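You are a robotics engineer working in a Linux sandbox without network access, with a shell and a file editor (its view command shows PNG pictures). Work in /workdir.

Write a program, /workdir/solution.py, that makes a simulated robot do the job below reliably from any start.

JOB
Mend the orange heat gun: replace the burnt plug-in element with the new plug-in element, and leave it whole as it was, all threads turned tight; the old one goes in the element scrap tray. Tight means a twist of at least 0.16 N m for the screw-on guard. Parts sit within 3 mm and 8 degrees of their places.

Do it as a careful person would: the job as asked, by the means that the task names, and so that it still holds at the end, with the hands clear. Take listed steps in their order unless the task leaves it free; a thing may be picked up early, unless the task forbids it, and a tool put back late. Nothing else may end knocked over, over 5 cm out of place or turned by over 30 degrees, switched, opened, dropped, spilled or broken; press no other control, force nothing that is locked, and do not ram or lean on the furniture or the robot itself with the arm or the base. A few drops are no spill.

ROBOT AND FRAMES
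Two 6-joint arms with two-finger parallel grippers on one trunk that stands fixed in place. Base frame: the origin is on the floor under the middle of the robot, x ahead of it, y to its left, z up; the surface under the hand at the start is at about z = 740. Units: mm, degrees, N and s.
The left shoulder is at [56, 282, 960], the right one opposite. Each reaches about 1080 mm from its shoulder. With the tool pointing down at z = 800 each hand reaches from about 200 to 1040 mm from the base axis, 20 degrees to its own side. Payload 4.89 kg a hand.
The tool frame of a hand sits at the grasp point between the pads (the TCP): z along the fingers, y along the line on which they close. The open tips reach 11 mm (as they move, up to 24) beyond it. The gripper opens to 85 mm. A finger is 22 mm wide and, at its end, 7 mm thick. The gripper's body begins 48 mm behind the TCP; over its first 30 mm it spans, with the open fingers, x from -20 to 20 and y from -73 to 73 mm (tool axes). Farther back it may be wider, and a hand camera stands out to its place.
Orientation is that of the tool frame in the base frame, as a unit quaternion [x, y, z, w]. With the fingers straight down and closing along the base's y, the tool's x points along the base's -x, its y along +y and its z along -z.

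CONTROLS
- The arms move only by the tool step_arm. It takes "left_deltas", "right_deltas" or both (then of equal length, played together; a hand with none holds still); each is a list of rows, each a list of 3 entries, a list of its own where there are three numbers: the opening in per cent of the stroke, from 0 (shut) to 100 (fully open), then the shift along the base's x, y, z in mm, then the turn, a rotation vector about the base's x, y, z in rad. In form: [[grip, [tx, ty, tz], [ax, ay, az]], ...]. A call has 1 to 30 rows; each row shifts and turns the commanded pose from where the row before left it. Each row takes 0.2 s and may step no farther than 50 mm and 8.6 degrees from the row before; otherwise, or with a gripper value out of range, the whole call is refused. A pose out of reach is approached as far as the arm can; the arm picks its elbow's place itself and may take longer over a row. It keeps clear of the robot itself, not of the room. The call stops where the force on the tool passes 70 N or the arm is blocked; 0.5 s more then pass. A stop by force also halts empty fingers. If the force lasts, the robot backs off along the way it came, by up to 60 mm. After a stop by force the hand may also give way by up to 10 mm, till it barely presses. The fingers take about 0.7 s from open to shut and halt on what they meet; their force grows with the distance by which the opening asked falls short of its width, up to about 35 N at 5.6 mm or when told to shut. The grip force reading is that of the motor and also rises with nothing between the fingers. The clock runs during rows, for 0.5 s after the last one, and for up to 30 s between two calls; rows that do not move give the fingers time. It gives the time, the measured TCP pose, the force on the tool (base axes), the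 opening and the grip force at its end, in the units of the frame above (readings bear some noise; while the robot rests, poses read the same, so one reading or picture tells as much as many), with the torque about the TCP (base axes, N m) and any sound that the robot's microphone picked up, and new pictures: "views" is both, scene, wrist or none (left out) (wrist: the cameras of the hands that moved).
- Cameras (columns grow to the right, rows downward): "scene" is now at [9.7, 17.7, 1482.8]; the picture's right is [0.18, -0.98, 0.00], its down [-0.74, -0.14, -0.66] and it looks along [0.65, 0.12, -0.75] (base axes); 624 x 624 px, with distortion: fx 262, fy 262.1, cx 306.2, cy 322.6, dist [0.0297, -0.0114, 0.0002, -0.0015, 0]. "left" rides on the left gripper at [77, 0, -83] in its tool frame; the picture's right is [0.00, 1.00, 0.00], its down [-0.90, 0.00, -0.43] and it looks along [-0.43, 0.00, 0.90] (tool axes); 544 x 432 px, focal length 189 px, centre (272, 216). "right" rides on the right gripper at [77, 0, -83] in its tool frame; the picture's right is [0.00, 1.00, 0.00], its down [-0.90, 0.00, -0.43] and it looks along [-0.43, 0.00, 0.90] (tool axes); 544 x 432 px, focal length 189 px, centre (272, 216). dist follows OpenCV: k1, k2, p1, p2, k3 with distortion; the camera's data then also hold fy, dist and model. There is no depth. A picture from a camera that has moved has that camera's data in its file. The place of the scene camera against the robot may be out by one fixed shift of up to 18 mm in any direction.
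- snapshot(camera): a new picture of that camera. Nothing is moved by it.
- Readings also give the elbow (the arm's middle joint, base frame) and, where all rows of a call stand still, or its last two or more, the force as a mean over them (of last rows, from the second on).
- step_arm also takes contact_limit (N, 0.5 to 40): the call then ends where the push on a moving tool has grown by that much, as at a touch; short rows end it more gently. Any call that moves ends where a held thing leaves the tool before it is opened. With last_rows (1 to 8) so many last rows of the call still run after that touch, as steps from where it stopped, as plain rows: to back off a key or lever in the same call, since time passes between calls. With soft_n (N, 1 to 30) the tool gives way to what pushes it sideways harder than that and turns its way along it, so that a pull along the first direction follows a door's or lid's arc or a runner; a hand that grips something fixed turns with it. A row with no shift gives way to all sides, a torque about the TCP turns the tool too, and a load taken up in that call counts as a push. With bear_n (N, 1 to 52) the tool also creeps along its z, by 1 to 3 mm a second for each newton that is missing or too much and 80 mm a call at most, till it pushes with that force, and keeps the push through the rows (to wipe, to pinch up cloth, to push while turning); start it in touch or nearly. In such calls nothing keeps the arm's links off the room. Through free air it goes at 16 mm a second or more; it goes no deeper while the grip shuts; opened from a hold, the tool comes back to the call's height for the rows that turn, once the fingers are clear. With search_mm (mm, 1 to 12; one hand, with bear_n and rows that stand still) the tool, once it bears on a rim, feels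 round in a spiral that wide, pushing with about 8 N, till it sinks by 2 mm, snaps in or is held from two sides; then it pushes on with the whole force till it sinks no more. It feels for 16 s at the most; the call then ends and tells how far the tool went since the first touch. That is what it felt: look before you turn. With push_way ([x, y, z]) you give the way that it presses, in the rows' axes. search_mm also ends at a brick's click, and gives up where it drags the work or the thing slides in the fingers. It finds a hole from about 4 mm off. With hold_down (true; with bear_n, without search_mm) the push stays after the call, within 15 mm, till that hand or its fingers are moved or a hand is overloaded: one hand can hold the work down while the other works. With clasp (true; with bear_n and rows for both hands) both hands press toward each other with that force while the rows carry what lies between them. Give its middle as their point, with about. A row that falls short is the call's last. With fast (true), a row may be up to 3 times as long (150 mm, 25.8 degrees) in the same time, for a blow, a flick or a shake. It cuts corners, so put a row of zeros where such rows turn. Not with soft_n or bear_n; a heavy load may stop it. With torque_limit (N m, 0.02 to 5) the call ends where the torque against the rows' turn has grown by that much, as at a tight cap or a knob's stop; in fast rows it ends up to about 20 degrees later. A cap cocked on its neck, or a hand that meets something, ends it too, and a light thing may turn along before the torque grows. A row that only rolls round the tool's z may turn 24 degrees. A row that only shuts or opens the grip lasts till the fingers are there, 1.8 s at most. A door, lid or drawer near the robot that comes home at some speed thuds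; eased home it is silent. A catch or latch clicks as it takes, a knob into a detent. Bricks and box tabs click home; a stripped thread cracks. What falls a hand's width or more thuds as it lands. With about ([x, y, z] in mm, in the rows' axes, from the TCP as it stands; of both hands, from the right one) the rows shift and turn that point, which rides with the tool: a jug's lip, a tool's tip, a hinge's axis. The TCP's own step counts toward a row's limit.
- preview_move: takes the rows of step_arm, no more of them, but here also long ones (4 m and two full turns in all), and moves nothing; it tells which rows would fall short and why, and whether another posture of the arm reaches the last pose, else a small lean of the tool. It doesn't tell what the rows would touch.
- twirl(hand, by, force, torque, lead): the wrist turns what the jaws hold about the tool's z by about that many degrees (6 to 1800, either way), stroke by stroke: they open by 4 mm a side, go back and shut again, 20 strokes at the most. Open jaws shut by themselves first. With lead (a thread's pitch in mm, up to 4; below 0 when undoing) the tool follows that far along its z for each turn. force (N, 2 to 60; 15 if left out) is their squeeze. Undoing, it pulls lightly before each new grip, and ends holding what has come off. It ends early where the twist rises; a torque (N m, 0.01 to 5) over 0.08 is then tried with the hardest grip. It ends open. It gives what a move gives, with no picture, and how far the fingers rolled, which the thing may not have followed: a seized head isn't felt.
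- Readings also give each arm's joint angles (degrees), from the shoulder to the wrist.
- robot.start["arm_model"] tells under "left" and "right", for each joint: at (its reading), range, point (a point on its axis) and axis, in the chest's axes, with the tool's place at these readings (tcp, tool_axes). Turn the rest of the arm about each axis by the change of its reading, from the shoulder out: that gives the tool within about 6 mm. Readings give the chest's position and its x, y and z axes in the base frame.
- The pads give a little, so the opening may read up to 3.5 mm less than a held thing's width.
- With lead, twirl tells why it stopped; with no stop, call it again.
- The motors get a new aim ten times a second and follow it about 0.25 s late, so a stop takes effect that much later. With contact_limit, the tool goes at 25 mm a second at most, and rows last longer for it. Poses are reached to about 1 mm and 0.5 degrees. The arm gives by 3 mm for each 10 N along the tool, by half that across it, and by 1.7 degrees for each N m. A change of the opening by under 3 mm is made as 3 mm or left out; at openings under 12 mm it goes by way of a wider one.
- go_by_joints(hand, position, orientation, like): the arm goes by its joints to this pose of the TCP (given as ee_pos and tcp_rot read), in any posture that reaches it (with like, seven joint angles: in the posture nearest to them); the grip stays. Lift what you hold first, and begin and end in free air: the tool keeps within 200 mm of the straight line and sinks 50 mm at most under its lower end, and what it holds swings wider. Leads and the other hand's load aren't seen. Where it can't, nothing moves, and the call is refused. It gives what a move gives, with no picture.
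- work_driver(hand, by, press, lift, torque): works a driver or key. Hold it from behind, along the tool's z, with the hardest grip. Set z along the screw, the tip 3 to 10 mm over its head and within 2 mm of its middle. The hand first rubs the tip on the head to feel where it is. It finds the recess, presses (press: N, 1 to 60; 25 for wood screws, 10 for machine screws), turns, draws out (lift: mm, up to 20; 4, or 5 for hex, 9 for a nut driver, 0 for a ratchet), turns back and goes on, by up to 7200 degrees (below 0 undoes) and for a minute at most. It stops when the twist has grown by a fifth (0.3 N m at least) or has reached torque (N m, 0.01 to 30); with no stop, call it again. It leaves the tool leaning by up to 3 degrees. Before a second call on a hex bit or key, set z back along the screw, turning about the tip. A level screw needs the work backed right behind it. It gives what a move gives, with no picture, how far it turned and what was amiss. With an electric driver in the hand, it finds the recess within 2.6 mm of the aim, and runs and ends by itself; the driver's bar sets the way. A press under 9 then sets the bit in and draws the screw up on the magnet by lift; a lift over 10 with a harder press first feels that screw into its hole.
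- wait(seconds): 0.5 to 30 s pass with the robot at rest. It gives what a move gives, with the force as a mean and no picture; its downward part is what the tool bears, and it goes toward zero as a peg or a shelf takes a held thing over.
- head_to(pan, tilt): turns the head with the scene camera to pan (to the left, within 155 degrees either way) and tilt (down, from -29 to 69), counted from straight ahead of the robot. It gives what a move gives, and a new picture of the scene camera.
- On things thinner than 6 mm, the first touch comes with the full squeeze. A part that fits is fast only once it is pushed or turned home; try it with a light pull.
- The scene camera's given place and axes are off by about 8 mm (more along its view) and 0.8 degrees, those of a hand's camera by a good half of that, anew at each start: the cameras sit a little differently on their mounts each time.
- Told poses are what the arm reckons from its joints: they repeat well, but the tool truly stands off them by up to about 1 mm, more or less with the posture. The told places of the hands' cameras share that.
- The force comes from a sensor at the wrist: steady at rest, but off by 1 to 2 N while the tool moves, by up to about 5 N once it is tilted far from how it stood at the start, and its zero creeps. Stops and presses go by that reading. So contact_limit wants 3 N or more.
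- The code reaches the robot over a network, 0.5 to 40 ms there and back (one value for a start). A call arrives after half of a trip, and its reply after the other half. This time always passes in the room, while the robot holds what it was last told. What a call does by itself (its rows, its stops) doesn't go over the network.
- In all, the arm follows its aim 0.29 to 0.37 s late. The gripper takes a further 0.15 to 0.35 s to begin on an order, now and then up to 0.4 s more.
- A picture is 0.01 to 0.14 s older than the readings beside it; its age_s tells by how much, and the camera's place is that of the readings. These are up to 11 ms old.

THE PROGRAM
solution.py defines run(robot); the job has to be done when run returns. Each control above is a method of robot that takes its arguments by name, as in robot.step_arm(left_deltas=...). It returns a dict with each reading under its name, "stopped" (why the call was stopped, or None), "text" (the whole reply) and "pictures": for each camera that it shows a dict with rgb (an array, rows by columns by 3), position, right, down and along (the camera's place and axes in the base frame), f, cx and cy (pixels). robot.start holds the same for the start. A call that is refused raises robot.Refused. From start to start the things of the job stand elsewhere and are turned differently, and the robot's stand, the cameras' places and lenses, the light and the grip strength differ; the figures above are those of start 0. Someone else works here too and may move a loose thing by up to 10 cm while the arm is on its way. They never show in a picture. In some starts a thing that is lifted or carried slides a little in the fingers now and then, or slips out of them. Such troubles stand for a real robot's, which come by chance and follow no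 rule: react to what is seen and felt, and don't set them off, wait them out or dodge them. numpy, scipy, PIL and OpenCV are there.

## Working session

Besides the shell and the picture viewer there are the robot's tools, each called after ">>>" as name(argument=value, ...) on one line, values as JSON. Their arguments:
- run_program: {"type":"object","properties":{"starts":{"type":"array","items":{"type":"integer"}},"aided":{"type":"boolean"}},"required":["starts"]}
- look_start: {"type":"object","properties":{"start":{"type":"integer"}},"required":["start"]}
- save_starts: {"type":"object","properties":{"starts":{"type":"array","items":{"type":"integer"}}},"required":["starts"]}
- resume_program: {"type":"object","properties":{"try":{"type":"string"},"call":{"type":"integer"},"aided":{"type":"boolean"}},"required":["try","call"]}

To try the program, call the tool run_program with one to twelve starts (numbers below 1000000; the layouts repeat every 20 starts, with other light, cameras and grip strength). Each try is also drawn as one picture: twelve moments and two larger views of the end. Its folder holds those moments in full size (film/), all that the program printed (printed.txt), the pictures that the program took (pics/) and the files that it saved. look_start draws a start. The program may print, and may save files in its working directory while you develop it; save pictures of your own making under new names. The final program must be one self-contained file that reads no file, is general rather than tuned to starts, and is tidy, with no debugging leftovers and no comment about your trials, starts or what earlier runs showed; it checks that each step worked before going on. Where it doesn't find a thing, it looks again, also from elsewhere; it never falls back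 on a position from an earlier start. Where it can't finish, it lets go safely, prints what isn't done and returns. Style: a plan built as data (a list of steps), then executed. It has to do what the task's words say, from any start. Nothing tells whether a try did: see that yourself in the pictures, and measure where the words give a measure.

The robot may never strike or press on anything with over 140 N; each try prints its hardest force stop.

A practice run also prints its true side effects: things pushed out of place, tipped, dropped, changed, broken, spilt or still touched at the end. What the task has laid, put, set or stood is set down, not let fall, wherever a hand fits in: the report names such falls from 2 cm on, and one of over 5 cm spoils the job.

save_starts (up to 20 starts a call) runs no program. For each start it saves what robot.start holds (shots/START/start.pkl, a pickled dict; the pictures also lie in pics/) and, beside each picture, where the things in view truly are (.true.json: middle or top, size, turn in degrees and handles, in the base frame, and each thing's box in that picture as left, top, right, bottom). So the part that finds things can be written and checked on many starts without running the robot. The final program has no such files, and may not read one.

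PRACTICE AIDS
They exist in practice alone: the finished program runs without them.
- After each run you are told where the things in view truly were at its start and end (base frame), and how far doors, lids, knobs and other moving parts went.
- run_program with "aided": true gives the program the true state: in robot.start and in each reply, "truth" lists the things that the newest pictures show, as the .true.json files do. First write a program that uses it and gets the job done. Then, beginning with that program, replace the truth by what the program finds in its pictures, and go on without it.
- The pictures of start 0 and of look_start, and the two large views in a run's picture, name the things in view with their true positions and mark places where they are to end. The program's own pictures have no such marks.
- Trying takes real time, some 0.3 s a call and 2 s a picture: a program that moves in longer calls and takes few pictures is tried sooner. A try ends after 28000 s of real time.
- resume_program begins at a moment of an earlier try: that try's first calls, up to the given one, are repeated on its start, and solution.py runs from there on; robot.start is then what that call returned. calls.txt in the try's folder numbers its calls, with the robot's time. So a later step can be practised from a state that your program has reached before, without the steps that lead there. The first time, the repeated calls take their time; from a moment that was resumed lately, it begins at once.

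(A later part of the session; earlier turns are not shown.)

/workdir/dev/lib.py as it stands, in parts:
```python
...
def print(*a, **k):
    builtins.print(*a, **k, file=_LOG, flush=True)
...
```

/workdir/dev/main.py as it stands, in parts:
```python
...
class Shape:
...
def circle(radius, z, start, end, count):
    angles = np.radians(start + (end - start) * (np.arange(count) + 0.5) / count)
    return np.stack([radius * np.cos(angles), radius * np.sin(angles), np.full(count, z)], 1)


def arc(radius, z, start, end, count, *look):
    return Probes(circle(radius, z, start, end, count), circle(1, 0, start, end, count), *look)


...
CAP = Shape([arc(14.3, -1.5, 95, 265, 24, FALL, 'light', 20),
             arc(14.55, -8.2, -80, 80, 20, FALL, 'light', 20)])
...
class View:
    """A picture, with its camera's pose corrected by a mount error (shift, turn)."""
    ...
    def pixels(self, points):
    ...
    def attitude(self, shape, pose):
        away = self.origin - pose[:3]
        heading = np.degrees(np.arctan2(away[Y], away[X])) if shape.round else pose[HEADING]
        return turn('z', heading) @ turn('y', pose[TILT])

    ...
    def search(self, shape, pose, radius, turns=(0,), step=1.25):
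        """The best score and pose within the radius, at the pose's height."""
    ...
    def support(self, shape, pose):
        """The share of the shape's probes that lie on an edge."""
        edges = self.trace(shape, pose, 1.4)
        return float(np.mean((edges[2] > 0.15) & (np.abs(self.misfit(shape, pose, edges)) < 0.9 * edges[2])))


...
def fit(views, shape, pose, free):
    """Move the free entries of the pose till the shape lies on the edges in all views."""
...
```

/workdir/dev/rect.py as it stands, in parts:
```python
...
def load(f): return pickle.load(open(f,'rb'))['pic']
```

```bash
cd /workdir; awk '/===== pull the burnt/{f=1} f' runs/024_start2/log.txt | cut -c1-220 | head -40; echo; awk '/===== put the nozzle down/{f=1} f' runs/024_start5/log.txt | cut -c1-420; for s in 16 1; do echo; awk '/===== push the nozzle/{f=1} f' runs/024_start$s/log.txt | cut -c1-220 | grep -v "snapshot$"; done
```

```text
===== pull the burnt element out
  #126 [290] r step_ p=[361.8 -134.7 1064.0] h=-82.6 z=[0.1 -0.1] j7=-72.8 f=[1.2 -0.4 -0.2] w=85.1 e=[-0.1 -0.2 0.2][-0.0 0.0 -0.0] 
  #127 [293] r step_ p=[602.8 120.2 1063.3] h=-82.6 z=[-0.1 0.1] j7=-62.7 f=[0.6 -0.2 0.3] w=85.1 e=[-0.0 -0.4 -0.5][0.1 0.1 -0.1] 
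  #128 [294] r step_ p=[602.7 120.2 1001.2] h=-82.6 z=[-0.2 0.2] j7=-62.7 f=[0.9 -0.2 -0.5] w=85.1 e=[-0.1 -0.4 0.4][0.2 0.2 -0.1] 
  #129 snapshot
< sight cap -> [602.41 120.65 962.84 -82.51 0. ] support 0.93
  #130 [297] r step_ p=[602.7 120.3 1001.2] h=97.5 z=[-0.1 -0.1] j7=117.2 f=[0.5 0.1 -0.3] w=85.1 e=[-0.1 -0.2 0.3][-0.1 0.0 0.1] 
  #131 snapshot
< sight cap -> None
  #132 [299] r step_ p=[602.5 120.3 1001.2] h=-82.1 z=[0.3 0.2] j7=-63.0 f=[0.8 0.0 -0.1] w=85.1 e=[-0.3 -0.2 0.3][0.1 -0.4 0.4] 
  #133 [300] r step_ p=[602.5 120.3 1001.2] h=-82.3 z=[0.3 0.2] j7=-62.8 f=[0.5 0.4 0.0] w=85.1 e=[0.1 -0.4 0.4][0.2 -0.3 0.2] 
  #134 snapshot
< sight cap -> [602.39 120.78 962.84 -82.51 0. ] support 0.89
  #135 [303] r step_ p=[602.6 121.0 1001.3] h=97.5 z=[0.1 -0.1] j7=117.3 f=[1.0 -0.5 0.1] w=85.1 e=[0.2 0.4 0.4][-0.1 -0.0 -0.0] 
  #136 snapshot
< sight cap -> None
  #137 [305] r step_ p=[602.4 121.2 1001.3] h=-82.1 z=[-0.0 0.2] j7=-63.0 f=[0.6 -0.3 -0.5] w=85.1 e=[-0.0 0.6 0.4][0.1 0.1 0.3] 
  #138 [306] r step_ p=[602.4 121.2 1001.3] h=-82.3 z=[-0.0 0.2] j7=-62.9 f=[0.7 -0.4 -0.2] w=85.1 e=[0.0 0.4 0.5][0.2 0.0 0.2] 
  #139 snapshot
< sight cap -> [602.36 120.73 962.84 -82.51 0. ] support 0.89
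  #140 [309] r step_ p=[602.4 121.2 1001.4] h=97.5 z=[0.2 0.2] j7=117.3 f=[0.7 -0.7 0.4] w=85.1 e=[0.0 0.3 0.4][0.1 -0.2 -0.0] 
  #141 snapshot
< sight cap -> None
  #142 [311] r step_ p=[602.2 121.2 1000.5] h=-82.1 z=[-0.1 -0.1] j7=-63.0 f=[0.4 -0.5 -0.1] w=85.1 e=[-0.2 0.3 -0.5][-0.1 0.1 0.3] 
  #143 [312] r step_ p=[602.2 121.2 1000.6] h=-82.2 z=[-0.1 -0.1] j7=-62.9 f=[0.4 -0.2 -0.1] w=85.1 e=[-0.2 0.5 -0.2][-0.1 0.1 0.3] 
  #144 snapshot
< sight cap -> [602.01 120.71 962.84 -82.51 0. ] support 0.89
  #145 [315] r step_ p=[602.6 120.4 1001.1] h=97.5 z=[-0.2 0.1] j7=117.3 f=[-0.1 -0.2 0.1] w=85.1 e=[0.3 -0.5 0.3][0.1 0.2 -0.0] 
  #146 snapshot
< sight cap -> None
  #147 [318] r step_ p=[602.3 120.3 1001.2] h=-82.3 z=[0.2 0.0] j7=-62.8 f=[0.7 -0.1 0.3] w=85.1 e=[-0.0 -0.6 0.4][0.0 -0.2 0.1] 
  #148 [318] r step_ p=[602.3 120.3 1001.3] h=-82.5 z=[0.1 0.1] j7=-62.7 f=[0.5 0.2 0.4] w=85.1 e=[0.3 -0.4 0.5][0.1 -0.1 0.1] 
  #149 snapshot
< sight cap -> [602.29 120.78 962.84 -82.51 0. ] support 0.89
  #150 [321] r step_ p=[602.3 120.3 1001.4] h=97.4 z=[0.0 -0.2] j7=117.5 f=[0.5 -0.5 -0.4] w=85.1 e=[0.2 -0.3 0.4][-0.2 0.0 -0.1] 
  #151 snapshot
< sight cap -> None
  #152 [324] r step_ p=[602.1 120.5 1001.4] h=-82.1 z=[0.1 0.2] j7=-63.0 f=[0.3 -0.6 -1.0] w=85.1 e=[0.0 -0.1 0.4][0.2 -0.0 0.4] 
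  #153 [325] r step_ p=[602.2 120.8 1001.3] h=-82.3 z=[0.1 0.2] j7=-62.8 f=[0.3 -0.8 -0.2] w=85.1 e=[-0.1 0.0 0.5][0.2 -0.1 0.2] 
  #154 snapshot

===== put the nozzle down
< free_spot nozzle -> [369.18 269.57 797.4 -82.75 0. ] T[nozzle [599, 220, 1013] top 1042 yaw -90 tilt 0]
> set_down [369.18 269.57 797.4 -82.75 0. ]
  #62 [78] r step_ p=[598.4 219.4 1062.8] h=-82.5 z=[-0.2 -0.0] j7=-56.9 f=[0.2 -0.9 -0.4] w=40.3 e=[-0.3 -0.1 0.4][-0.0 0.1 -0.0] 
  #63 [80] r step_ p=[388.5 265.3 1062.8] h=-82.5 z=[-0.2 -0.0] j7=-43.3 f=[0.7 -0.9 -0.3] w=40.3 e=[19.3 -4.2 0.4][-0.0 0.2 0.3] ## right hand out of reach, approached as far as the arm can: row 7 (row 7: the arm would meet the other arm; short by 20.0 mm and 0.0 degrees)
  #64 [81] r step_ p=[388.6 265.3 1062.7] h=-82.5 z=[-0.1 -0.1] j7=-43.3 f=[0.5 -0.7 -0.4] w=40.3 e=[19.4 -4.2 0.3][-0.1 0.1 0.3] ## right hand out of reach, approached as far as the arm can: row 1 (row 1: the arm would meet the other arm; short by 20.0 mm and 0.0 degrees)
< free_spot nozzle -> [369.18 269.57 797.4 -82.75 0. ] T[nozzle [388, 266, 1068] top 1097 yaw -90 tilt 0]
> set_down [369.18 269.57 797.4 -82.75 0. ]
  #65 [83] r step_ p=[368.5 269.5 808.7] h=-82.9 z=[0.3 -0.1] j7=-41.3 f=[-0.5 -0.1 -0.6] w=40.3 e=[-0.7 0.0 -0.0][-0.1 -0.3 -0.2] 
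  #66 snapshot
< fit_in_hand view -> [367.04 270.38 842.39 -82.88 -0.18] T[nozzle [368, 270, 814] top 843 yaw -91 tilt 1] expected [368.29 269.69 842.39 -82.91 -0.18] bias [-1.3 0.68 0. 0.05 0. ] support 0.78
< check_hold -> True T[nozzle [368, 270, 814] top 843 yaw -91 tilt 1] expected [368.29 269.69 842.39 -82.91 -0.18] bias [-1.3 0.68 0. 0.05 0. ]
  #67 [86] r step_* p=[369.3 269.8 764.1] h=-82.9 z=[0.3 -0.1] j7=-41.3 f=[0.0 0.0 1.0] w=40.3 ## stopped in row 2 (right hand): TOUCH
  #68 [88] r step_ p=[369.3 269.8 764.1] h=-82.9 z=[0.3 -0.1] j7=-41.3 f=[-0.2 -0.3 0.5] w=62.5 e=[0.0 0.0 0.0][-0.0 -0.0 0.0] 
  #69 [89] r step_ p=[369.2 269.3 836.5] h=-82.9 z=[0.3 -0.1] j7=-41.3 f=[-0.3 -0.2 -0.2] w=62.5 e=[-0.1 -0.5 0.4][-0.0 -0.0 0.0] 
  #70 snapshot
< sight slot -> [368.27 269.62 797.4 -83.34 0. ] support 1.00
< set_down [369.18 269.57 797.4 -82.75 0. ] -> None
  #71 [91] r step_ p=[369.2 269.3 836.5] h=-83.0 z=[0.3 -0.1] j7=-41.3 f=[-0.4 -0.3 0.4] w=85.1 e=[-0.1 -0.4 0.3][0.0 -0.0 -0.2] 
  #72 [92] r step_ p=[369.2 269.6 985.4] h=-83.0 z=[0.0 -0.0] j7=-41.4 f=[-0.5 0.2 -0.4] w=85.1 e=[-0.1 -0.1 -77.0][0.1 0.3 -0.2] ## right hand out of reach, approached as far as the arm can: row 5 (row 5: the arm would meet the other arm; short by 12.0 mm and 0.0 degrees)
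  #73 [93] r step_ p=[369.1 269.3 986.5] h=-83.0 z=[0.0 -0.0] j7=-41.4 f=[-0.3 0.3 -0.5] w=85.1 e=[-0.2 -0.4 -75.9][0.1 0.3 -0.2] ## right hand out of reach, approached as far as the arm can: row 1 (row 1: the arm would meet the other arm; short by 25.0 mm and 0.0 degrees)
  #74 [95] l step_ p=[599.2 290.1 814.0] h=89.7 z=[0.3 -28.6] j7=-105.7 f=[-0.1 -2.4 -0.1] w=72.0 
  #75 [97] l step_ p=[597.9 365.9 944.2] h=89.7 z=[0.3 -28.6] j7=-114.6 f=[0.6 -2.6 -1.2] w=72.0 
FINAL T[nozzle [369, 270, 769] top 798 yaw -91 tilt 0] T[guard [599, 220, 899] top 927 yaw -90 tilt 0] T[tube [599, 220, 931] top 980 yaw -90 tilt 0]  T[new p [680, 50, 788] top 833 yaw -90 tilt 0]  T[body [599, 285, 815] top 882 yaw -90 tilt 0] lean 0

===== push the nozzle on
  #258 [552] r step_ p=[700.3 169.5 1019.0] h=-82.2 z=[-1.4 11.9] j7=-66.6 f=[-0.6 -0.2 -0.6] w=84.8 e=[0.3 0.2 -0.3][0.0 -0.1 0.1] 
  #259 [553] r step_ p=[699.5 167.2 1019.3] h=-82.2 z=[-1.4 11.9] j7=-66.8 f=[-0.8 1.2 -1.2] w=84.8 e=[-0.3 -0.2 0.0][0.1 -0.2 0.2] 
< sight rim -> [699.28 168.46 981.26 -82.43 0. ] support 1.00
  #261 [556] r step_ p=[699.5 167.4 1019.4] h=97.6 z=[-1.6 11.8] j7=113.5 f=[-0.6 0.7 -0.5] w=84.8 e=[-0.2 0.1 0.1][0.0 0.1 -0.0] 
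< sight rim -> [699.35 167.79 981.26 -82.43 0. ] support 0.87
  #263 [558] r step_ p=[699.6 167.4 1019.0] h=-82.5 z=[-1.4 11.5] j7=-66.4 f=[-0.4 0.6 -0.3] w=84.8 e=[-0.1 0.1 -0.3][-0.3 -0.1 -0.1] 
< measure_on_gun rim -> [699.32 168.01 981.75 -82.43 0. ] 
> pick_up nozzle
< grip_heading nozzle -> -83.15 T[nozzle [465, 165, 769] top 798 yaw -91 tilt 0]
  #264 [559] r step_ p=[699.1 167.2 1064.3] h=-82.4 z=[-1.4 11.5] j7=-66.5 f=[-1.1 0.5 -0.2] w=64.8 e=[-0.6 -0.1 0.0][-0.3 -0.1 -0.0] 
  #265 [562] r step_ p=[465.2 163.7 1064.2] h=-83.0 z=[-1.3 11.6] j7=-55.5 f=[0.0 1.3 -0.8] w=64.8 e=[-0.1 0.0 -0.1][-0.2 -0.2 0.1] 
  #266 [564] r step_ p=[465.1 163.6 837.6] h=-83.3 z=[-1.6 11.9] j7=-55.2 f=[-0.8 1.3 -0.6] w=64.8 e=[-0.2 -0.1 0.3][0.1 0.2 -0.1] 
< sight slot -> [465.47 163.69 799.26 -83.15 0. ] support 1.00
< locate nozzle -> [465.47 163.69 799.26 -83.15 0. ] T[nozzle [465, 165, 769] top 798 yaw -91 tilt 0]
< grip_heading nozzle -> -83.15 T[nozzle [465, 165, 769] top 798 yaw -91 tilt 0]
> grasp nozzle [465.47 163.69 799.26 -83.15 0. ] -83.15
  #268 [565] r step_ p=[465.4 163.9 825.2] h=-83.3 z=[-1.6 11.9] j7=-55.2 f=[-0.9 0.6 -0.7] w=64.8 e=[-0.1 0.2 -0.1][0.1 0.2 -0.1] 
< sight slot -> [465.3 163.74 799.26 -83.16 0. ] support 1.00
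  #270 [568] r step_* p=[465.5 163.8 765.3] h=-83.3 z=[-1.6 11.9] j7=-55.2 f=[-1.1 0.9 -0.5] w=64.8 e=[0.0 0.1 0.0][0.1 0.2 -0.1] 
  #271 [569] r step_ p=[465.5 163.8 765.5] h=-83.3 z=[-1.6 11.9] j7=-55.2 f=[-1.1 0.9 -0.1] w=64.8 e=[0.0 0.1 0.2][0.1 0.2 -0.1] 
  #272 [571] r step_ p=[465.6 163.8 765.6] h=-83.3 z=[-1.6 11.9] j7=-55.2 f=[-0.9 1.0 -1.0] w=40.3 e=[0.1 0.1 0.3][0.1 0.1 -0.1] 
< fit_in_hand view -> [465.55 164.07 799.26 -83.04 0.13] T[nozzle [465, 165, 769] top 798 yaw -91 tilt 0] expected [465.72 163.72 799.26 -83.07 0.13] bias [0. 0. 0. 0. 0.] support 0.96
< grasp nozzle -> True T[nozzle [465, 165, 769] top 798 yaw -91 tilt 0]
  #274 [573] r step_ p=[465.5 163.7 805.7] h=-83.3 z=[-1.6 11.9] j7=-55.2 f=[-1.2 0.7 -1.1] w=40.3 e=[0.0 -0.0 0.1][0.1 0.1 -0.1] 
< pick_up nozzle -> None T[nozzle [465, 165, 809] top 838 yaw -91 tilt 0]
> lower_onto nozzle [ 699.32 168.01 1021.26 -82.43 0. ]
  #275 [575] r step_ p=[465.4 163.3 1064.2] h=-83.3 z=[-1.6 11.9] j7=-55.2 f=[-1.2 0.3 -1.2] w=40.3 e=[-0.1 -0.4 -0.1][0.1 0.1 -0.1] 
  #276 [577] r step_ p=[698.7 168.1 1063.7] h=-82.9 z=[-1.6 11.9] j7=-66.1 f=[-0.7 0.4 -0.8] w=40.3 e=[-0.6 0.1 -0.6][0.1 0.2 -0.2] 
  #277 [578] r step_ p=[698.8 168.5 1023.1] h=-82.3 z=[-1.3 11.5] j7=-66.4 f=[-0.6 0.4 -0.1] w=40.3 e=[-0.5 0.5 -0.5][-0.3 -0.3 0.3] 
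< fit_in_hand view -> [ 698.59 168.71 1056.76 -82.25 -0.31] T[nozzle [698, 170, 1026] top 1056 yaw -90 tilt 1] expected [ 698.61 168.63 1056.76 -82.15 -0.31] bias [-0.17 0.36 0. 0.03 0. ] support 1.00
< check_hold -> True T[nozzle [698, 170, 1026] top 1056 yaw -90 tilt 1] expected [ 698.61 168.63 1056.76 -82.15 -0.31] bias [-0.17 0.36 0. 0.03 0. ]
  #279 [580] r step_ p=[699.3 167.7 1009.4] h=-82.3 z=[-1.3 11.5] j7=-66.5 f=[-0.8 0.1 -0.8] w=40.3 e=[-0.0 -0.3 -0.2][-0.3 -0.3 0.3] 
  #280 [581] r step_* p=[699.5 168.4 998.0] h=-82.4 z=[-1.3 11.6] j7=-66.4 f=[-0.8 0.5 -5.5] w=40.3 ## stopped in row 1 (right hand): TOUCH
< lower_onto nozzle -> True T[nozzle [699, 169, 1001] top 1030 yaw -90 tilt 0]
  #281 [582] r step_ p=[699.5 168.6 998.1] h=-82.3 z=[-1.3 11.7] j7=-66.4 f=[-0.8 0.5 -1.7] w=40.3 e=[0.0 0.2 2.1][0.1 -0.1 0.1] 
  #282 [583] r step_ p=[699.2 167.9 997.2] h=-82.3 z=[-1.3 11.7] j7=-66.5 f=[-1.4 0.5 2.1] w=40.3 e=[-0.3 -0.5 3.2][0.1 -0.1 0.1] 
  #283 [584] r step_ p=[699.3 167.7 995.9] h=-82.3 z=[-1.3 11.7] j7=-66.5 f=[-1.6 0.3 3.6] w=40.3 e=[-0.2 -0.7 3.9][0.1 -0.1 0.1] 
  #284 [585] r step_ p=[699.5 167.9 993.6] h=-82.3 z=[-1.3 11.7] j7=-66.5 f=[-1.0 1.0 2.2] w=40.3 e=[0.0 -0.5 3.6][0.1 -0.1 0.1] 
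  #285 [586] r step_ p=[699.5 167.8 992.7] h=-82.3 z=[-1.2 11.6] j7=-66.5 f=[-1.1 0.3 7.8] w=40.3 e=[0.0 -0.6 4.7][0.0 -0.2 0.1] 
  #286 [587] r step_ p=[699.3 167.8 991.6] h=-82.3 z=[-1.2 11.6] j7=-66.5 f=[-1.9 0.0 12.0] w=40.3 e=[-0.2 -0.6 5.6][0.0 -0.2 0.1] 
  #287 [588] r step_ p=[699.2 167.9 990.5] h=-82.3 z=[-1.2 11.8] j7=-66.5 f=[-0.7 1.2 9.4] w=40.3 e=[-0.3 -0.5 6.5][0.2 -0.2 0.1] 
  #288 [589] r step_ p=[699.3 167.9 988.4] h=-82.3 z=[-1.2 11.8] j7=-66.5 f=[-0.5 1.3 8.9] w=40.3 e=[-0.2 -0.5 6.4][0.2 -0.2 0.1] ## heard: snap
  #289 [591] r step_ p=[699.3 168.0 988.6] h=-82.3 z=[-1.3 11.5] j7=-66.5 f=[-0.7 1.2 -2.2] w=40.3 e=[-0.2 -0.4 1.2][-0.1 -0.1 0.1] 
  #290 [592] r step_ p=[699.4 168.0 989.2] h=-82.3 z=[-1.3 11.5] j7=-66.5 f=[-0.6 0.7 -0.1] w=62.4 e=[-0.1 -0.4 1.8][-0.1 -0.1 0.1] 
  #291 [594] r step_ p=[698.6 168.0 1063.1] h=-82.3 z=[-1.3 11.5] j7=-66.4 f=[-0.7 0.8 -1.1] w=62.4 e=[-0.9 -0.4 1.9][-0.1 -0.1 0.1] 
  #292 [595] r step_ p=[699.2 167.5 1060.6] h=-82.5 z=[-1.9 12.0] j7=-66.6 f=[-0.5 1.0 -0.4] w=85.1 e=[-0.1 -0.5 1.3][0.2 0.4 0.0] 
< sight slot -> [ 698.56 168.14 1021.26 -82.97 0. ] support 1.00
  #294 [598] r step_ p=[698.8 167.5 1060.3] h=97.4 z=[-1.6 11.7] j7=113.7 f=[-0.5 1.0 -0.7] w=85.1 e=[-0.5 -0.4 0.7][-0.2 -0.1 -0.2] 
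< sight slot -> [ 699.1 166.77 1021.26 -83.25 0. ] support 1.00
  #296 [600] r step_ p=[699.8 167.6 1060.5] h=-82.6 z=[-1.8 12.1] j7=-66.5 f=[-0.6 0.8 -0.6] w=85.1 e=[0.5 -0.3 0.9][0.2 0.2 -0.1] 
< measure_on_gun slot -> [ 698.88 167.23 1022.74 -83.16 0. ] T[nozzle [699, 169, 992] top 1021 yaw -91 tilt 0]
< leave_seated nozzle -> True T[nozzle [699, 169, 992] top 1021 yaw -91 tilt 0]
===== let go of the gun
  #297 [602] l step_ p=[699.8 237.8 814.8] h=90.2 z=[0.2 -28.8] j7=-97.4 f=[2.1 0.9 -1.7] w=72.0 
  #298 [604] l step_ p=[698.6 313.2 943.2] h=90.2 z=[0.2 -28.8] j7=-105.2 f=[1.7 0.1 -1.5] w=72.3 
===== check the gun
  #299 [605] r step_ p=[699.2 167.3 1060.6] h=-82.8 z=[-1.8 12.1] j7=-66.3 f=[-0.2 0.9 -0.7] w=85.1 e=[0.3 0.1 1.3][0.3 0.3 -0.3] 
< sight slot -> [ 698.63 168.08 1021.26 -83.15 0. ] support 0.99
  #301 [607] r step_ p=[699.1 166.8 1060.3] h=97.2 z=[-1.5 11.7] j7=113.9 f=[-1.1 1.3 -0.7] w=85.1 e=[0.1 -0.4 0.7][-0.2 -0.0 -0.3] 
< sight slot -> [ 698.69 166.58 1021.26 -83.31 0. ] support 1.00
  #303 [610] r step_ p=[698.9 167.0 1060.4] h=-82.6 z=[-1.6 12.0] j7=-66.4 f=[-0.5 0.8 -0.4] w=85.1 e=[-0.1 -0.2 0.8][0.1 -0.0 -0.1] 
< measure_on_gun slot -> [ 698.71 167.14 1022.55 -83.21 0. ] T[nozzle [699, 169, 992] top 1021 yaw -91 tilt 0]
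===== take the hands away
  #304 [611] r step_ p=[698.4 166.8 1064.6] h=-82.7 z=[-1.6 12.0] j7=-66.3 f=[-0.4 0.0 -1.1] w=85.1 e=[-0.6 -0.4 0.3][0.1 -0.0 -0.2] 
  #305 [613] r step_ p=[549.6 -33.4 1124.7] h=-82.7 z=[0.2 0.3] j7=-71.5 f=[-0.3 0.7 0.1] w=85.1 e=[0.6 -0.4 0.4][0.3 -0.2 -0.3] 
FINAL T[nozzle [699, 169, 992] top 1021 yaw -91 tilt 0] T[guard [699, 170, 899] top 927 yaw -4 tilt 0] T[tube [699, 169, 931] top 980 yaw -91 tilt 0] T[sleeve [699, 170, 903] top 920 yaw -91 tilt 0] T[new p [699, 170, 91

===== push the nozzle on
  #292 [595] r step_ p=[599.1 119.5 1019.2] h=-82.7 z=[-0.0 0.2] j7=-62.4 f=[-0.5 0.1 -0.6] w=84.9 e=[0.0 0.3 -0.1][0.1 0.0 -0.0] 
  #293 [596] r step_ p=[598.1 118.4 1019.4] h=-82.7 z=[0.1 0.1] j7=-62.4 f=[0.0 0.6 -1.1] w=84.9 e=[0.5 -0.1 0.1][0.1 -0.1 -0.0] 
< sight rim -> [597.97 119.1 981.31 -82.66 0. ] support 1.00
  #295 [599] r step_ p=[597.6 118.4 1019.3] h=97.5 z=[-0.0 0.2] j7=117.4 f=[0.3 0.1 -1.0] w=84.9 e=[-0.1 -0.0 -0.0][0.1 0.0 0.2] 
< sight rim -> [598.15 118.23 981.31 -82.66 0. ] support 1.00
  #297 [601] r step_ p=[597.7 118.7 1019.3] h=-82.5 z=[0.1 -0.1] j7=-62.6 f=[-0.1 0.4 0.0] w=84.9 e=[-0.0 0.3 -0.0][-0.1 -0.1 0.2] 
< measure_on_gun rim -> [598.05 118.65 981.91 -82.66 0. ] 
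> pick_up nozzle
< grip_heading nozzle -> -83.06 T[nozzle [339, 174, 769] top 798 yaw -91 tilt 0]
  #298 [602] r step_ p=[597.8 117.8 1064.1] h=-82.5 z=[0.1 -0.1] j7=-62.7 f=[0.3 0.7 -0.1] w=64.8 e=[0.1 -0.6 -0.2][-0.1 -0.1 0.2] 
  #299 [605] r step_ p=[338.5 174.1 1064.8] h=-83.0 z=[0.2 -0.1] j7=-43.8 f=[0.8 0.2 -0.2] w=64.8 e=[0.3 -0.1 0.5][-0.1 -0.2 0.0] 
  #300 [607] r step_ p=[338.3 173.8 837.2] h=-83.0 z=[0.1 0.1] j7=-44.0 f=[0.0 0.3 -0.3] w=64.8 e=[0.1 -0.4 -0.1][0.1 -0.1 0.0] 
< sight slot -> [338.37 173.93 799.31 -83.09 0. ] support 1.00
< locate nozzle -> [338.37 173.93 799.31 -83.09 0. ] T[nozzle [339, 174, 769] top 798 yaw -91 tilt 0]
< grip_heading nozzle -> -83.09 T[nozzle [339, 174, 769] top 798 yaw -91 tilt 0]
> grasp nozzle [338.37 173.93 799.31 -83.09 0. ] -83.09
  #302 [608] r step_ p=[338.5 173.9 825.8] h=-83.0 z=[0.1 0.2] j7=-44.0 f=[0.0 0.6 0.4] w=64.8 e=[0.1 -0.0 0.5][0.2 -0.1 0.1] 
< sight slot -> [338.26 174. 799.31 -83.07 0. ] support 1.00
  #304 [611] r step_* p=[338.7 174.0 765.3] h=-83.0 z=[0.1 0.2] j7=-44.0 f=[0.1 0.2 0.4] w=64.8 e=[0.3 0.1 -0.0][0.2 -0.1 0.1] 
  #305 [612] r step_ p=[338.7 174.0 765.5] h=-83.0 z=[0.1 0.2] j7=-44.0 f=[0.1 0.2 0.4] w=64.8 e=[0.3 0.1 0.2][0.2 -0.1 0.1] 
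  #306 [614] r step_ p=[338.7 174.0 765.5] h=-83.0 z=[0.1 0.2] j7=-44.0 f=[0.5 0.1 -0.3] w=40.5 e=[0.2 0.0 0.1][0.2 -0.0 0.0] 
< fit_in_hand view -> [337.63 173.76 799.31 -83.31 0.24] T[nozzle [339, 174, 769] top 798 yaw -91 tilt 0] expected [338.65 173.97 799.31 -83.28 0.24] bias [0. 0. 0. 0. 0.] support 0.81
< grasp nozzle -> True T[nozzle [339, 174, 769] top 798 yaw -91 tilt 0]
  #308 [616] r step_ p=[338.7 174.1 805.9] h=-83.0 z=[0.1 0.2] j7=-44.0 f=[0.2 0.1 -1.2] w=40.5 e=[0.2 0.1 0.4][0.2 -0.0 0.0] 
< pick_up nozzle -> None T[nozzle [339, 174, 809] top 838 yaw -91 tilt 0]
> lower_onto nozzle [ 598.05 118.65 1021.31 -82.66 0. ]
  #309 [618] r step_ p=[338.4 174.3 1063.6] h=-83.0 z=[0.1 0.1] j7=-44.0 f=[0.7 0.4 -1.4] w=40.5 e=[-0.1 0.3 -0.7][-0.0 -0.0 0.0] 
  #310 [621] r step_ p=[597.9 119.2 1063.7] h=-82.5 z=[-0.1 -0.3] j7=-62.5 f=[-0.3 0.1 -0.6] w=40.5 e=[-0.2 0.7 -0.6][-0.3 0.1 -0.0] 
  #311 [622] r step_ p=[597.8 119.3 1023.1] h=-82.5 z=[-0.1 -0.3] j7=-62.6 f=[0.0 0.2 -0.5] w=40.5 e=[-0.3 0.8 -0.4][-0.3 0.1 -0.0] 
< fit_in_hand view -> [ 596.92 119.35 1056.91 -82.93 -0.31] T[nozzle [598, 119, 1027] top 1056 yaw -90 tilt 1] expected [ 597.87 119.61 1056.91 -82.71 -0.31] bias [-1.01 -0.2 0. -0.03 0. ] support 0.79
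< check_hold -> True T[nozzle [598, 119, 1027] top 1056 yaw -90 tilt 1] expected [ 597.87 119.61 1056.91 -82.71 -0.31] bias [-1.01 -0.2 0. -0.03 0. ]
  #313 [623] r step_ p=[597.9 118.4 1009.5] h=-82.5 z=[-0.2 0.2] j7=-62.7 f=[0.4 0.2 -0.7] w=40.5 e=[-0.2 -0.1 0.0][0.2 0.2 -0.0] 
  #314 [624] r step_* p=[597.8 119.0 997.6] h=-82.5 z=[-0.2 0.2] j7=-62.7 f=[0.4 0.3 -5.6] w=40.5 ## stopped in row 1 (right hand): TOUCH
< lower_onto nozzle -> True T[nozzle [598, 119, 1001] top 1030 yaw -90 tilt 0]
  #315 [625] r step_ p=[598.3 119.0 998.0] h=-82.5 z=[-0.2 0.2] j7=-62.7 f=[0.7 -0.5 -3.7] w=40.5 e=[0.5 0.0 2.4][-0.0 0.0 0.0] 
  #316 [626] r step_ p=[597.9 119.1 997.8] h=-82.5 z=[-0.0 0.2] j7=-62.7 f=[0.6 -0.1 2.3] w=40.5 e=[0.1 0.1 4.2][0.0 -0.2 -0.0] 
  #317 [627] r step_ p=[598.3 119.0 996.8] h=-82.5 z=[0.1 0.2] j7=-62.7 f=[1.4 0.2 4.6] w=40.5 e=[0.5 0.0 5.2][0.1 -0.2 -0.0] 
  #318 [628] r step_ p=[598.3 119.1 994.5] h=-82.5 z=[0.1 0.2] j7=-62.7 f=[1.6 0.4 5.0] w=40.5 e=[0.5 0.1 4.9][0.1 -0.2 -0.0] 
  #319 [629] r step_ p=[597.8 119.0 993.6] h=-82.5 z=[0.1 0.2] j7=-62.7 f=[2.2 0.5 5.6] w=40.5 e=[0.0 0.0 6.0][0.1 -0.2 -0.0] 
  #320 [630] r step_ p=[598.4 119.0 993.0] h=-82.5 z=[0.1 0.2] j7=-62.7 f=[0.8 0.3 8.9] w=40.5 e=[0.6 0.0 7.4][0.1 -0.2 -0.0] 
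  #321 [631] r step_ p=[598.3 119.1 992.2] h=-82.5 z=[0.3 0.3] j7=-62.7 f=[1.9 2.3 11.1] w=40.5 e=[0.5 0.1 8.6][0.2 -0.5 -0.0] 
  #322 [632] r step_ p=[598.4 119.2 991.7] h=-82.5 z=[0.3 0.3] j7=-62.7 f=[1.6 -0.1 14.4] w=40.5 e=[0.6 0.2 10.1][0.2 -0.5 -0.0] 
  #323 [633] r step_ p=[598.2 118.9 991.2] h=-82.5 z=[0.4 0.6] j7=-62.7 f=[0.5 1.1 15.9] w=40.5 e=[0.4 -0.1 11.6][0.4 -0.5 -0.0] 
  #324 [634] r step_ p=[598.3 119.1 988.1] h=-82.5 z=[0.3 0.3] j7=-62.7 f=[1.1 -0.9 15.5] w=40.5 e=[0.5 0.1 10.5][0.2 -0.5 -0.0] ## heard: snap
  #325 [636] r step_ p=[598.1 118.7 988.3] h=-82.5 z=[0.1 0.2] j7=-62.7 f=[1.9 1.5 -4.4] w=40.5 e=[0.3 -0.3 1.2][0.1 -0.2 -0.0] 
  #326 [637] r step_ p=[598.2 118.8 988.2] h=-82.5 z=[0.2 0.3] j7=-62.7 f=[0.3 0.0 0.1] w=62.4 e=[0.4 -0.2 1.1][0.1 -0.4 -0.0] 
  #327 [639] r step_ p=[597.3 118.3 1063.3] h=-82.5 z=[0.1 0.3] j7=-62.7 f=[0.1 0.3 -0.5] w=62.4 e=[-0.5 -0.7 3.1][0.2 -0.3 -0.0] 
  #328 [640] r step_ p=[598.7 119.4 1059.9] h=-82.5 z=[-0.4 -0.3] j7=-62.6 f=[0.1 0.4 0.1] w=62.4 e=[0.9 0.4 -0.3][-0.4 0.2 0.0] 
  #329 [641] r step_ p=[598.5 119.2 1058.7] h=-82.5 z=[-0.4 -0.3] j7=-62.6 f=[0.0 0.3 -0.1] w=85.2 e=[0.4 0.6 -0.6][-0.3 0.4 0.2] 
< sight slot -> [ 597.51 119.08 1021.31 -83.25 0. ] support 0.90
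  #331 [643] r step_ p=[598.0 118.8 1058.9] h=97.4 z=[-0.2 0.1] j7=117.5 f=[0.1 -0.1 -0.7] w=85.2 e=[-0.2 0.0 -0.3][0.1 0.2 -0.0] 
< sight slot -> [ 597.63 117.41 1021.31 -83.14 0. ] support 1.00
  #333 [646] r step_ p=[598.1 119.0 1058.8] h=-82.5 z=[-0.1 -0.1] j7=-62.6 f=[-0.1 0.2 -0.6] w=85.2 e=[-0.1 0.2 -0.4][-0.0 -0.0 0.2] 
< measure_on_gun slot -> [ 597.57 118.24 1022.49 -83.17 0. ] T[nozzle [598, 119, 992] top 1021 yaw -91 tilt 0]
< leave_seated nozzle -> True T[nozzle [598, 119, 992] top 1021 yaw -91 tilt 0]
===== let go of the gun
  #334 [647] l step_ p=[599.0 189.2 815.8] h=89.9 z=[0.1 -28.4] j7=-92.9 f=[0.8 0.9 -1.6] w=72.0 
  #335 [649] l step_ p=[598.0 263.5 945.4] h=89.9 z=[0.1 -28.4] j7=-102.1 f=[1.2 0.4 -1.8] w=72.0 
===== check the gun
  #336 [650] r step_ p=[598.0 118.1 1058.8] h=-82.6 z=[-0.1 -0.1] j7=-62.5 f=[0.3 0.3 -0.4] w=85.2 e=[0.4 -0.1 -0.5][-0.1 0.1 0.0] 
< sight slot -> [ 597.41 119.38 1021.31 -83.29 0. ] support 0.86
  #338 [653] r step_ p=[598.1 118.2 1058.7] h=97.5 z=[-0.2 -0.0] j7=117.4 f=[0.1 0.1 -0.9] w=85.2 e=[0.4 -0.0 -0.5][0.0 0.1 0.2] 
< sight slot -> [ 597.39 117.88 1021.31 -83.12 0. ] support 1.00
  #340 [655] r step_ p=[597.3 118.0 1059.3] h=-82.6 z=[-0.1 0.1] j7=-62.6 f=[0.2 0.1 -0.8] w=85.2 e=[-0.4 -0.2 0.1][0.1 0.1 0.0] 
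< measure_on_gun slot -> [ 597.38 118.64 1022.29 -83.16 0. ] T[nozzle [598, 119, 992] top 1021 yaw -91 tilt 0]
===== take the hands away
  #341 [656] r step_ p=[597.4 118.3 1064.4] h=-82.7 z=[-0.1 0.1] j7=-62.5 f=[0.3 0.0 -0.4] w=85.2 e=[-0.3 0.1 0.1][0.1 0.1 -0.1] 
  #342 [659] r step_ p=[447.0 -81.3 1124.0] h=-82.7 z=[-0.0 0.2] j7=-71.3 f=[-0.1 0.3 0.1] w=85.2 e=[0.2 -0.4 -0.3][0.2 0.0 -0.0] 
FINAL T[nozzle [598, 119, 992] top 1021 yaw -91 tilt 0] T[guard [599, 119, 900] top 927 yaw -2 tilt 0] T[tube [598, 119, 931] top 980 yaw -90 tilt 0] T[sleeve [599, 119, 903] top 920 yaw -90 tilt 0] T[new p [599, 119, 91
```

```bash
cd /workdir; python3 dev/mont.py pics/m024a.png 2 3 192,140,352,320 runs/024_start2/v129.png runs/024_start2/v131.png; cat dev/mont.py | head -20; grep -h "sight cap\|sight socket" runs/024_start1/log.txt runs/024_start16/log.txt | cut -c1-100
```

```text
import sys,cv2,numpy as np
# usage: mont.py out cols scale [crop x0,y0,x1,y1|-] files...
out,cols,sc,crop=sys.argv[1],int(sys.argv[2]),float(sys.argv[3]),sys.argv[4]
ims=[]
for f in sys.argv[5:]:
    im=cv2.imread(f)
    if crop!='-':
        x0,y0,x1,y1=map(int,crop.split(',')); im=im[y0:y1,x0:x1]
    im=cv2.resize(im,None,fx=sc,fy=sc,interpolation=cv2.INTER_CUBIC if sc>=1 else cv2.INTER_AREA)
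    lab=f.replace('runs/','').replace('.png','').replace('/pics','').replace('/files','')
    cv2.putText(im,lab[-34:],(3,14),0,0.45,(0,255,255),1)
    ims.append(im)
h=max(i.shape[0] for i in ims); w=max(i.shape[1] for i in ims)
ims=[cv2.copyMakeBorder(i,0,h-i.shape[0],0,w-i.shape[1],0) for i in ims]
while len(ims)%cols: ims.append(np.zeros_like(ims[0]))
cv2.imwrite(out,np.vstack([np.hstack(ims[i:i+cols]) for i in range(0,len(ims),cols)]))
< sight cap -> [597.97 119.05 963.31 -82.66 0. ] support 1.00
< sight cap -> [597.93 118.65 963.31 -82.66 0. ] support 0.64
< sight cap -> [598.12 118.73 963.62 -82.66 0. ] support 0.86
< sight cap -> [460.3 46.64 835.31 -82.66 0. ] support 1.00
< sight socket -> [597.99 118.33 883.31 -82.66 0. ] support 0.85
< sight socket -> [597.51 119.11 883.31 -82.66 0. ] support 1.00
< sight cap -> [678.78 -50.73 834.31 0. 0. ] support 1.00
< sight cap -> [678.66 -50.53 834.31 0. 0. ] support 0.98
< sight cap -> [ 439.24 -256.55 831.31 -82.66 0. ] support 1.00
< sight socket -> [597.82 118.3 883.31 -82.66 0. ] support 0.90
< sight socket -> [597.96 119.14 883.31 -82.66 0. ] support 0.95
< sight cap -> [ 439.01 -256.54 831.31 -82.66 0. ] support 1.00
< sight cap -> [ 439.2 -256.33 831.31 -82.66 0. ] support 1.00
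< sight cap -> [597.76 118.89 963.31 -82.66 0. ] support 1.00
< sight cap -> [598.01 118.28 963.31 -82.66 0. ] support 1.00
< sight cap -> [597.76 118.81 963.31 -82.66 0. ] support 0.98
< sight cap -> [597.97 118.56 963.31 -82.66 0. ] support 0.98
< sight cap -> [700. 168.17 963.26 -82.43 0. ] support 0.86
< sight cap -> [700.29 167.71 963.26 -82.43 0. ] support 0.70
< sight cap -> [700.06 167.28 963.79 -82.43 0. ] support 0.82
< sight cap -> [617.23 -12.44 835.26 -82.43 0. ] support 0.59
< sight socket -> [699.68 167.52 883.26 -82.43 0. ] support 0.88
< sight socket -> [699.17 168.6 883.26 -82.43 0. ] support 0.82
< sight cap -> [780.14 -1.93 834.26 0. 0. ] support 1.00
< sight cap -> [780.33 -2.11 834.26 0. 0. ] support 0.95
< sight cap -> [699.72 168.02 963.26 -82.43 0. ] support 0.93
< sight cap -> [699.56 167.81 963.26 -82.43 0. ] support 1.00
< sight cap -> [699.85 168.25 963.26 -82.43 0. ] support 0.98
< sight cap -> [699.54 167.62 963.26 -82.43 0. ] support 1.00
```

View /workdir/pics/m024a.png

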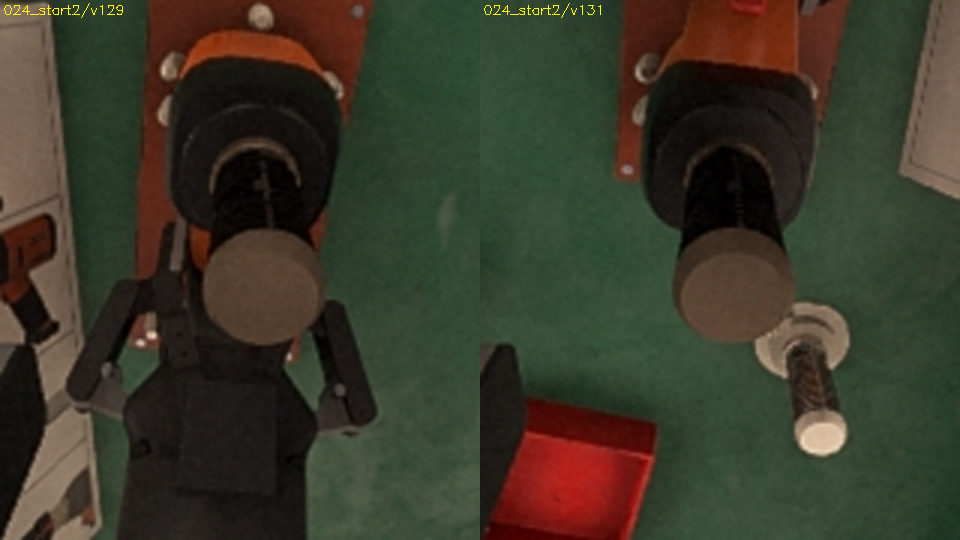

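```bash
cd /workdir; cat > dev/replay.py <<'EOF'
import re,glob,sys,pickle,cv2,numpy as np,importlib
sys.path.insert(0,'/workdir/dev'); import main as M
np.set_printoptions(suppress=True,precision=2,linewidth=200)
def view(run,n):
    m=pickle.load(open(f'{run}/v{n:03d}.pkl','rb')); m['pic']['rgb']=cv2.imread(f'{run}/v{n:03d}.png')[:,:,::-1].copy()
    return M.View(m['pic'],m['mount']),m
def sights(run,shape):
    last=None;step='';out=[]
    for l in open(f'{run}/log.txt'):
        if l.startswith('====='): step=l[6:].strip()
        k=re.match(r'\s+#(\d+) snap',l)
        if k: n=int(k[1])
        k=re.match(r'< sight (\w+) -> (None|\[.*?\])',l)
        if k and k[1]==shape:
            if k[2]!='None': last=np.array(k[2][1:-1].split(),float)
            if last is not None: out.append((step,n,last.copy(),k[2]!='None'))
    return out
EOF
python3 - <<'EOF'
import sys; sys.path.insert(0,'dev')
from replay import *
def cap(layer,c): return M.Shape([M.arc(14.3,-1.5,95,265,24,M.FALL,layer,c),M.arc(14.55,-8.2,-80,80,20,M.FALL,layer,c)])
for run in sorted(glob.glob('runs/02[2-9]_*')):
    seen={}
    for step,n,pose,ok in sights(run,'cap'):
        seen[step]=seen.get(step,0)+1
        if seen[step]>2: continue
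        v,m=view(run,n); rgb=cv2.GaussianBlur(m['pic']['rgb'].astype(np.float32),(0,0),0.6)
        v.layers['pale']=rgb.min(2); v.layers['pale2']=(rgb[...,:2].min(2)+rgb.min(2))/2
        o=[]
        for sh in (cap('light',20),cap('pale',15),cap('pale2',15)):
            sc,p=v.search(sh,pose,25); p=M.fit([v],sh,p,(0,1)); o.append(f'{sc:.2f} {v.support(sh,p):.2f} {(p-pose)[:2]}')
        print(run[5:],step[:22],n,' | '.join(o))
EOF
```

```text
022_start16 pull the burnt element 133 0.89 0.86 [ 0.   -0.01] | 0.84 0.86 [-0.01 -0.01] | 0.89 0.89 [-0. -0.]
022_start16 pull the burnt element 135 0.67 0.75 [-0.02 -0.  ] | 0.51 0.59 [0.47 0.12] | 0.70 0.68 [ 0.22 -0.39]
022_start16 put the burnt element  164 0.52 0.61 [-0.02 -0.  ] | 0.70 0.80 [-0.08 -0.12] | 0.71 0.80 [-0.09 -0.15]
022_start16 plug the new element i 175 1.00 1.00 [0.01 0.01] | 1.00 1.00 [-0.02  0.  ] | 1.00 1.00 [0.01 0.  ]
022_start16 plug the new element i 177 0.91 0.89 [-0.01  0.  ] | 0.92 0.89 [-0.02  0.02] | 0.92 0.89 [-0.01 -0.05]
023_start16 pull the burnt element 124 0.89 0.86 [-0. -0.] | 0.84 0.86 [-0.01 -0.  ] | 0.89 0.86 [-0.  0.]
023_start16 pull the burnt element 126 0.68 0.73 [-0.01 -0.02] | 0.52 0.59 [-0.21 -0.09] | 0.72 0.80 [ 0.35 -0.24]
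023_start16 put the burnt element  151 0.55 0.61 [-0.02 -0.01] | 0.67 0.77 [ 0.02 -0.1 ] | 0.69 0.77 [ 0.02 -0.1 ]
023_start16 plug the new element i 162 1.00 1.00 [-0.  0.] | 1.00 1.00 [-0.02 -0.01] | 1.00 1.00 [0.01 0.02]
023_start16 plug the new element i 164 0.93 0.89 [-0.01 -0.01] | 0.94 0.89 [-0.01  0.01] | 0.94 0.89 [-0.01 -0.04]
023_start16 check the new element 192 1.00 0.98 [0. 0.] | 1.00 0.98 [-0. -0.] | 1.00 0.98 [-0.02 -0.  ]
023_start16 check the new element 194 1.00 1.00 [-0.01 -0.01] | 1.00 1.00 [ 0.03 -0.03] | 1.00 1.00 [ 0.01 -0.04]
023_start16 put the tube and its s 197 1.00 1.00 [ 0.01 -0.01] | 1.00 1.00 [-0.01 -0.01] | 1.00 1.00 [-0.01  0.  ]
023_start16 put the tube and its s 199 1.00 1.00 [0.01 0.  ] | 1.00 1.00 [0.02 0.  ] | 1.00 1.00 [ 0.04 -0.03]
024_start1 pull the burnt element 131 0.96 1.00 [ 0.01 -0.01] | 0.98 1.00 [-0.03 -0.02] | 0.99 0.98 [-0.03 -0.01]
024_start1 pull the burnt element 133 0.47 0.64 [-0.01 -0.01] | 0.47 0.34 [ 2.4  -6.06] | 0.56 0.66 [-0.3  -0.12]
024_start1 put the burnt element  158 0.87 1.00 [-0.01 -0.01] | 0.98 1.00 [-0.08 -0.07] | 0.99 1.00 [-0.07 -0.07]
024_start1 plug the new element i 169 1.00 1.00 [-0.01 -0.  ] | 1.00 1.00 [-0.01  0.04] | 1.00 1.00 [-0.02  0.04]
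024_start1 plug the new element i 171 1.00 1.00 [0. 0.] | 1.00 0.95 [-0.02  0.02] | 1.00 0.95 [-0.04  0.02]
024_start1 put the tube and its s 231 1.00 0.98 [-0.01  0.  ] | 1.00 0.98 [-0.01 -0.01] | 1.00 0.98 [0. 0.]
024_start1 put the tube and its s 233 1.00 0.98 [-0.01 -0.01] | 1.00 1.00 [-0.04 -0.03] | 1.00 1.00 [-0.04 -0.02]
024_start16 pull the burnt element 125 0.87 0.86 [ 0. -0.] | 0.83 0.86 [-0.01  0.  ] | 0.87 0.86 [ 0. -0.]
024_start16 pull the burnt element 127 0.68 0.70 [0.03 0.01] | 0.54 0.57 [0.97 0.41] | 0.71 0.77 [ 0.62 -0.08]
024_start16 put the burnt element  152 0.48 0.59 [ 0.02 -0.  ] | 0.80 0.84 [-0.01 -0.08] | 0.81 0.84 [ 0.01 -0.1 ]
024_start16 plug the new element i 163 1.00 1.00 [-0.01  0.01] | 1.00 1.00 [-0.01  0.  ] | 1.00 1.00 [0.   0.02]
024_start16 plug the new element i 165 1.00 0.95 [0.01 0.01] | 1.00 0.93 [-0.01 -0.  ] | 1.00 0.95 [0.04 0.01]
024_start16 put the tube and its s 193 1.00 0.98 [-0.  0.] | 1.00 0.98 [-0.01  0.  ] | 1.00 0.98 [-0.01  0.01]
024_start16 put the tube and its s 195 1.00 1.00 [-0.01 -0.  ] | 1.00 1.00 [-0.01  0.  ] | 1.00 1.00 [ 0.   -0.01]
024_start2 pull the burnt element 129 0.88 0.91 [-0.03  0.  ] | 0.87 0.91 [-0.02 -0.01] | 0.89 0.91 [-0.02 -0.  ]
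024_start2 pull the burnt element 131 0.35 0.39 [ 1.48 -6.47] | 0.36 0.39 [ 1.56 -6.52] | 0.39 0.41 [ 1.52 -6.46]
```

```bash
cd /workdir; python3 - <<'EOF'
import sys; sys.path.insert(0,'dev')
from replay import *
ims=[]
for run,n in (('runs/024_start2',129),('runs/024_start2',131),('runs/024_start1',133),('runs/024_start16',127)):
    pose=[p for s,k,p,ok in sights(run,'cap') if k==n][0]
    v,m=view(run,n); im=m['pic']['rgb'][:,:,::-1]
    c=v.pixels(pose[:3]).astype(int); S=8
    big=cv2.resize(im[c[1]-35:c[1]+25,c[0]-30:c[0]+30],None,fx=S,fy=S,interpolation=cv2.INTER_CUBIC); big=np.clip(big*1.8,0,255).astype(np.uint8)
    A=v.attitude(M.CAP,pose).T
    for pr in M.CAP.probes:
        for q in v.pixels(pr.points@A+pose[:3]): cv2.circle(big,tuple(((q-c+[30.5,35.5])*S).astype(int)),2,(0,255,255),-1)
    ims.append(big); print(m['pic']['rgb'][c[1]-4:c[1]+18:2,c[0]].tolist())
cv2.imwrite('pics/m024b.png',np.hstack(ims))
EOF
```

```text
[[89, 66, 50], [88, 67, 51], [89, 66, 53], [87, 63, 48], [85, 65, 48], [84, 64, 47], [81, 59, 43], [83, 64, 49], [82, 61, 46], [82, 63, 49], [33, 23, 14]]
[[88, 66, 50], [91, 68, 52], [86, 65, 50], [85, 64, 48], [89, 66, 51], [89, 67, 48], [92, 69, 53], [95, 73, 55], [96, 73, 53], [90, 75, 59], [58, 69, 50]]
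[[96, 85, 68], [98, 87, 72], [98, 84, 70], [95, 82, 67], [95, 83, 64], [99, 89, 70], [98, 85, 68], [94, 81, 65], [102, 90, 71], [98, 94, 76], [65, 83, 63]]
[[115, 91, 72], [117, 94, 75], [119, 95, 76], [121, 97, 77], [120, 96, 76], [124, 99, 78], [126, 100, 80], [126, 101, 80], [124, 100, 79], [126, 101, 80], [127, 117, 95]]
```

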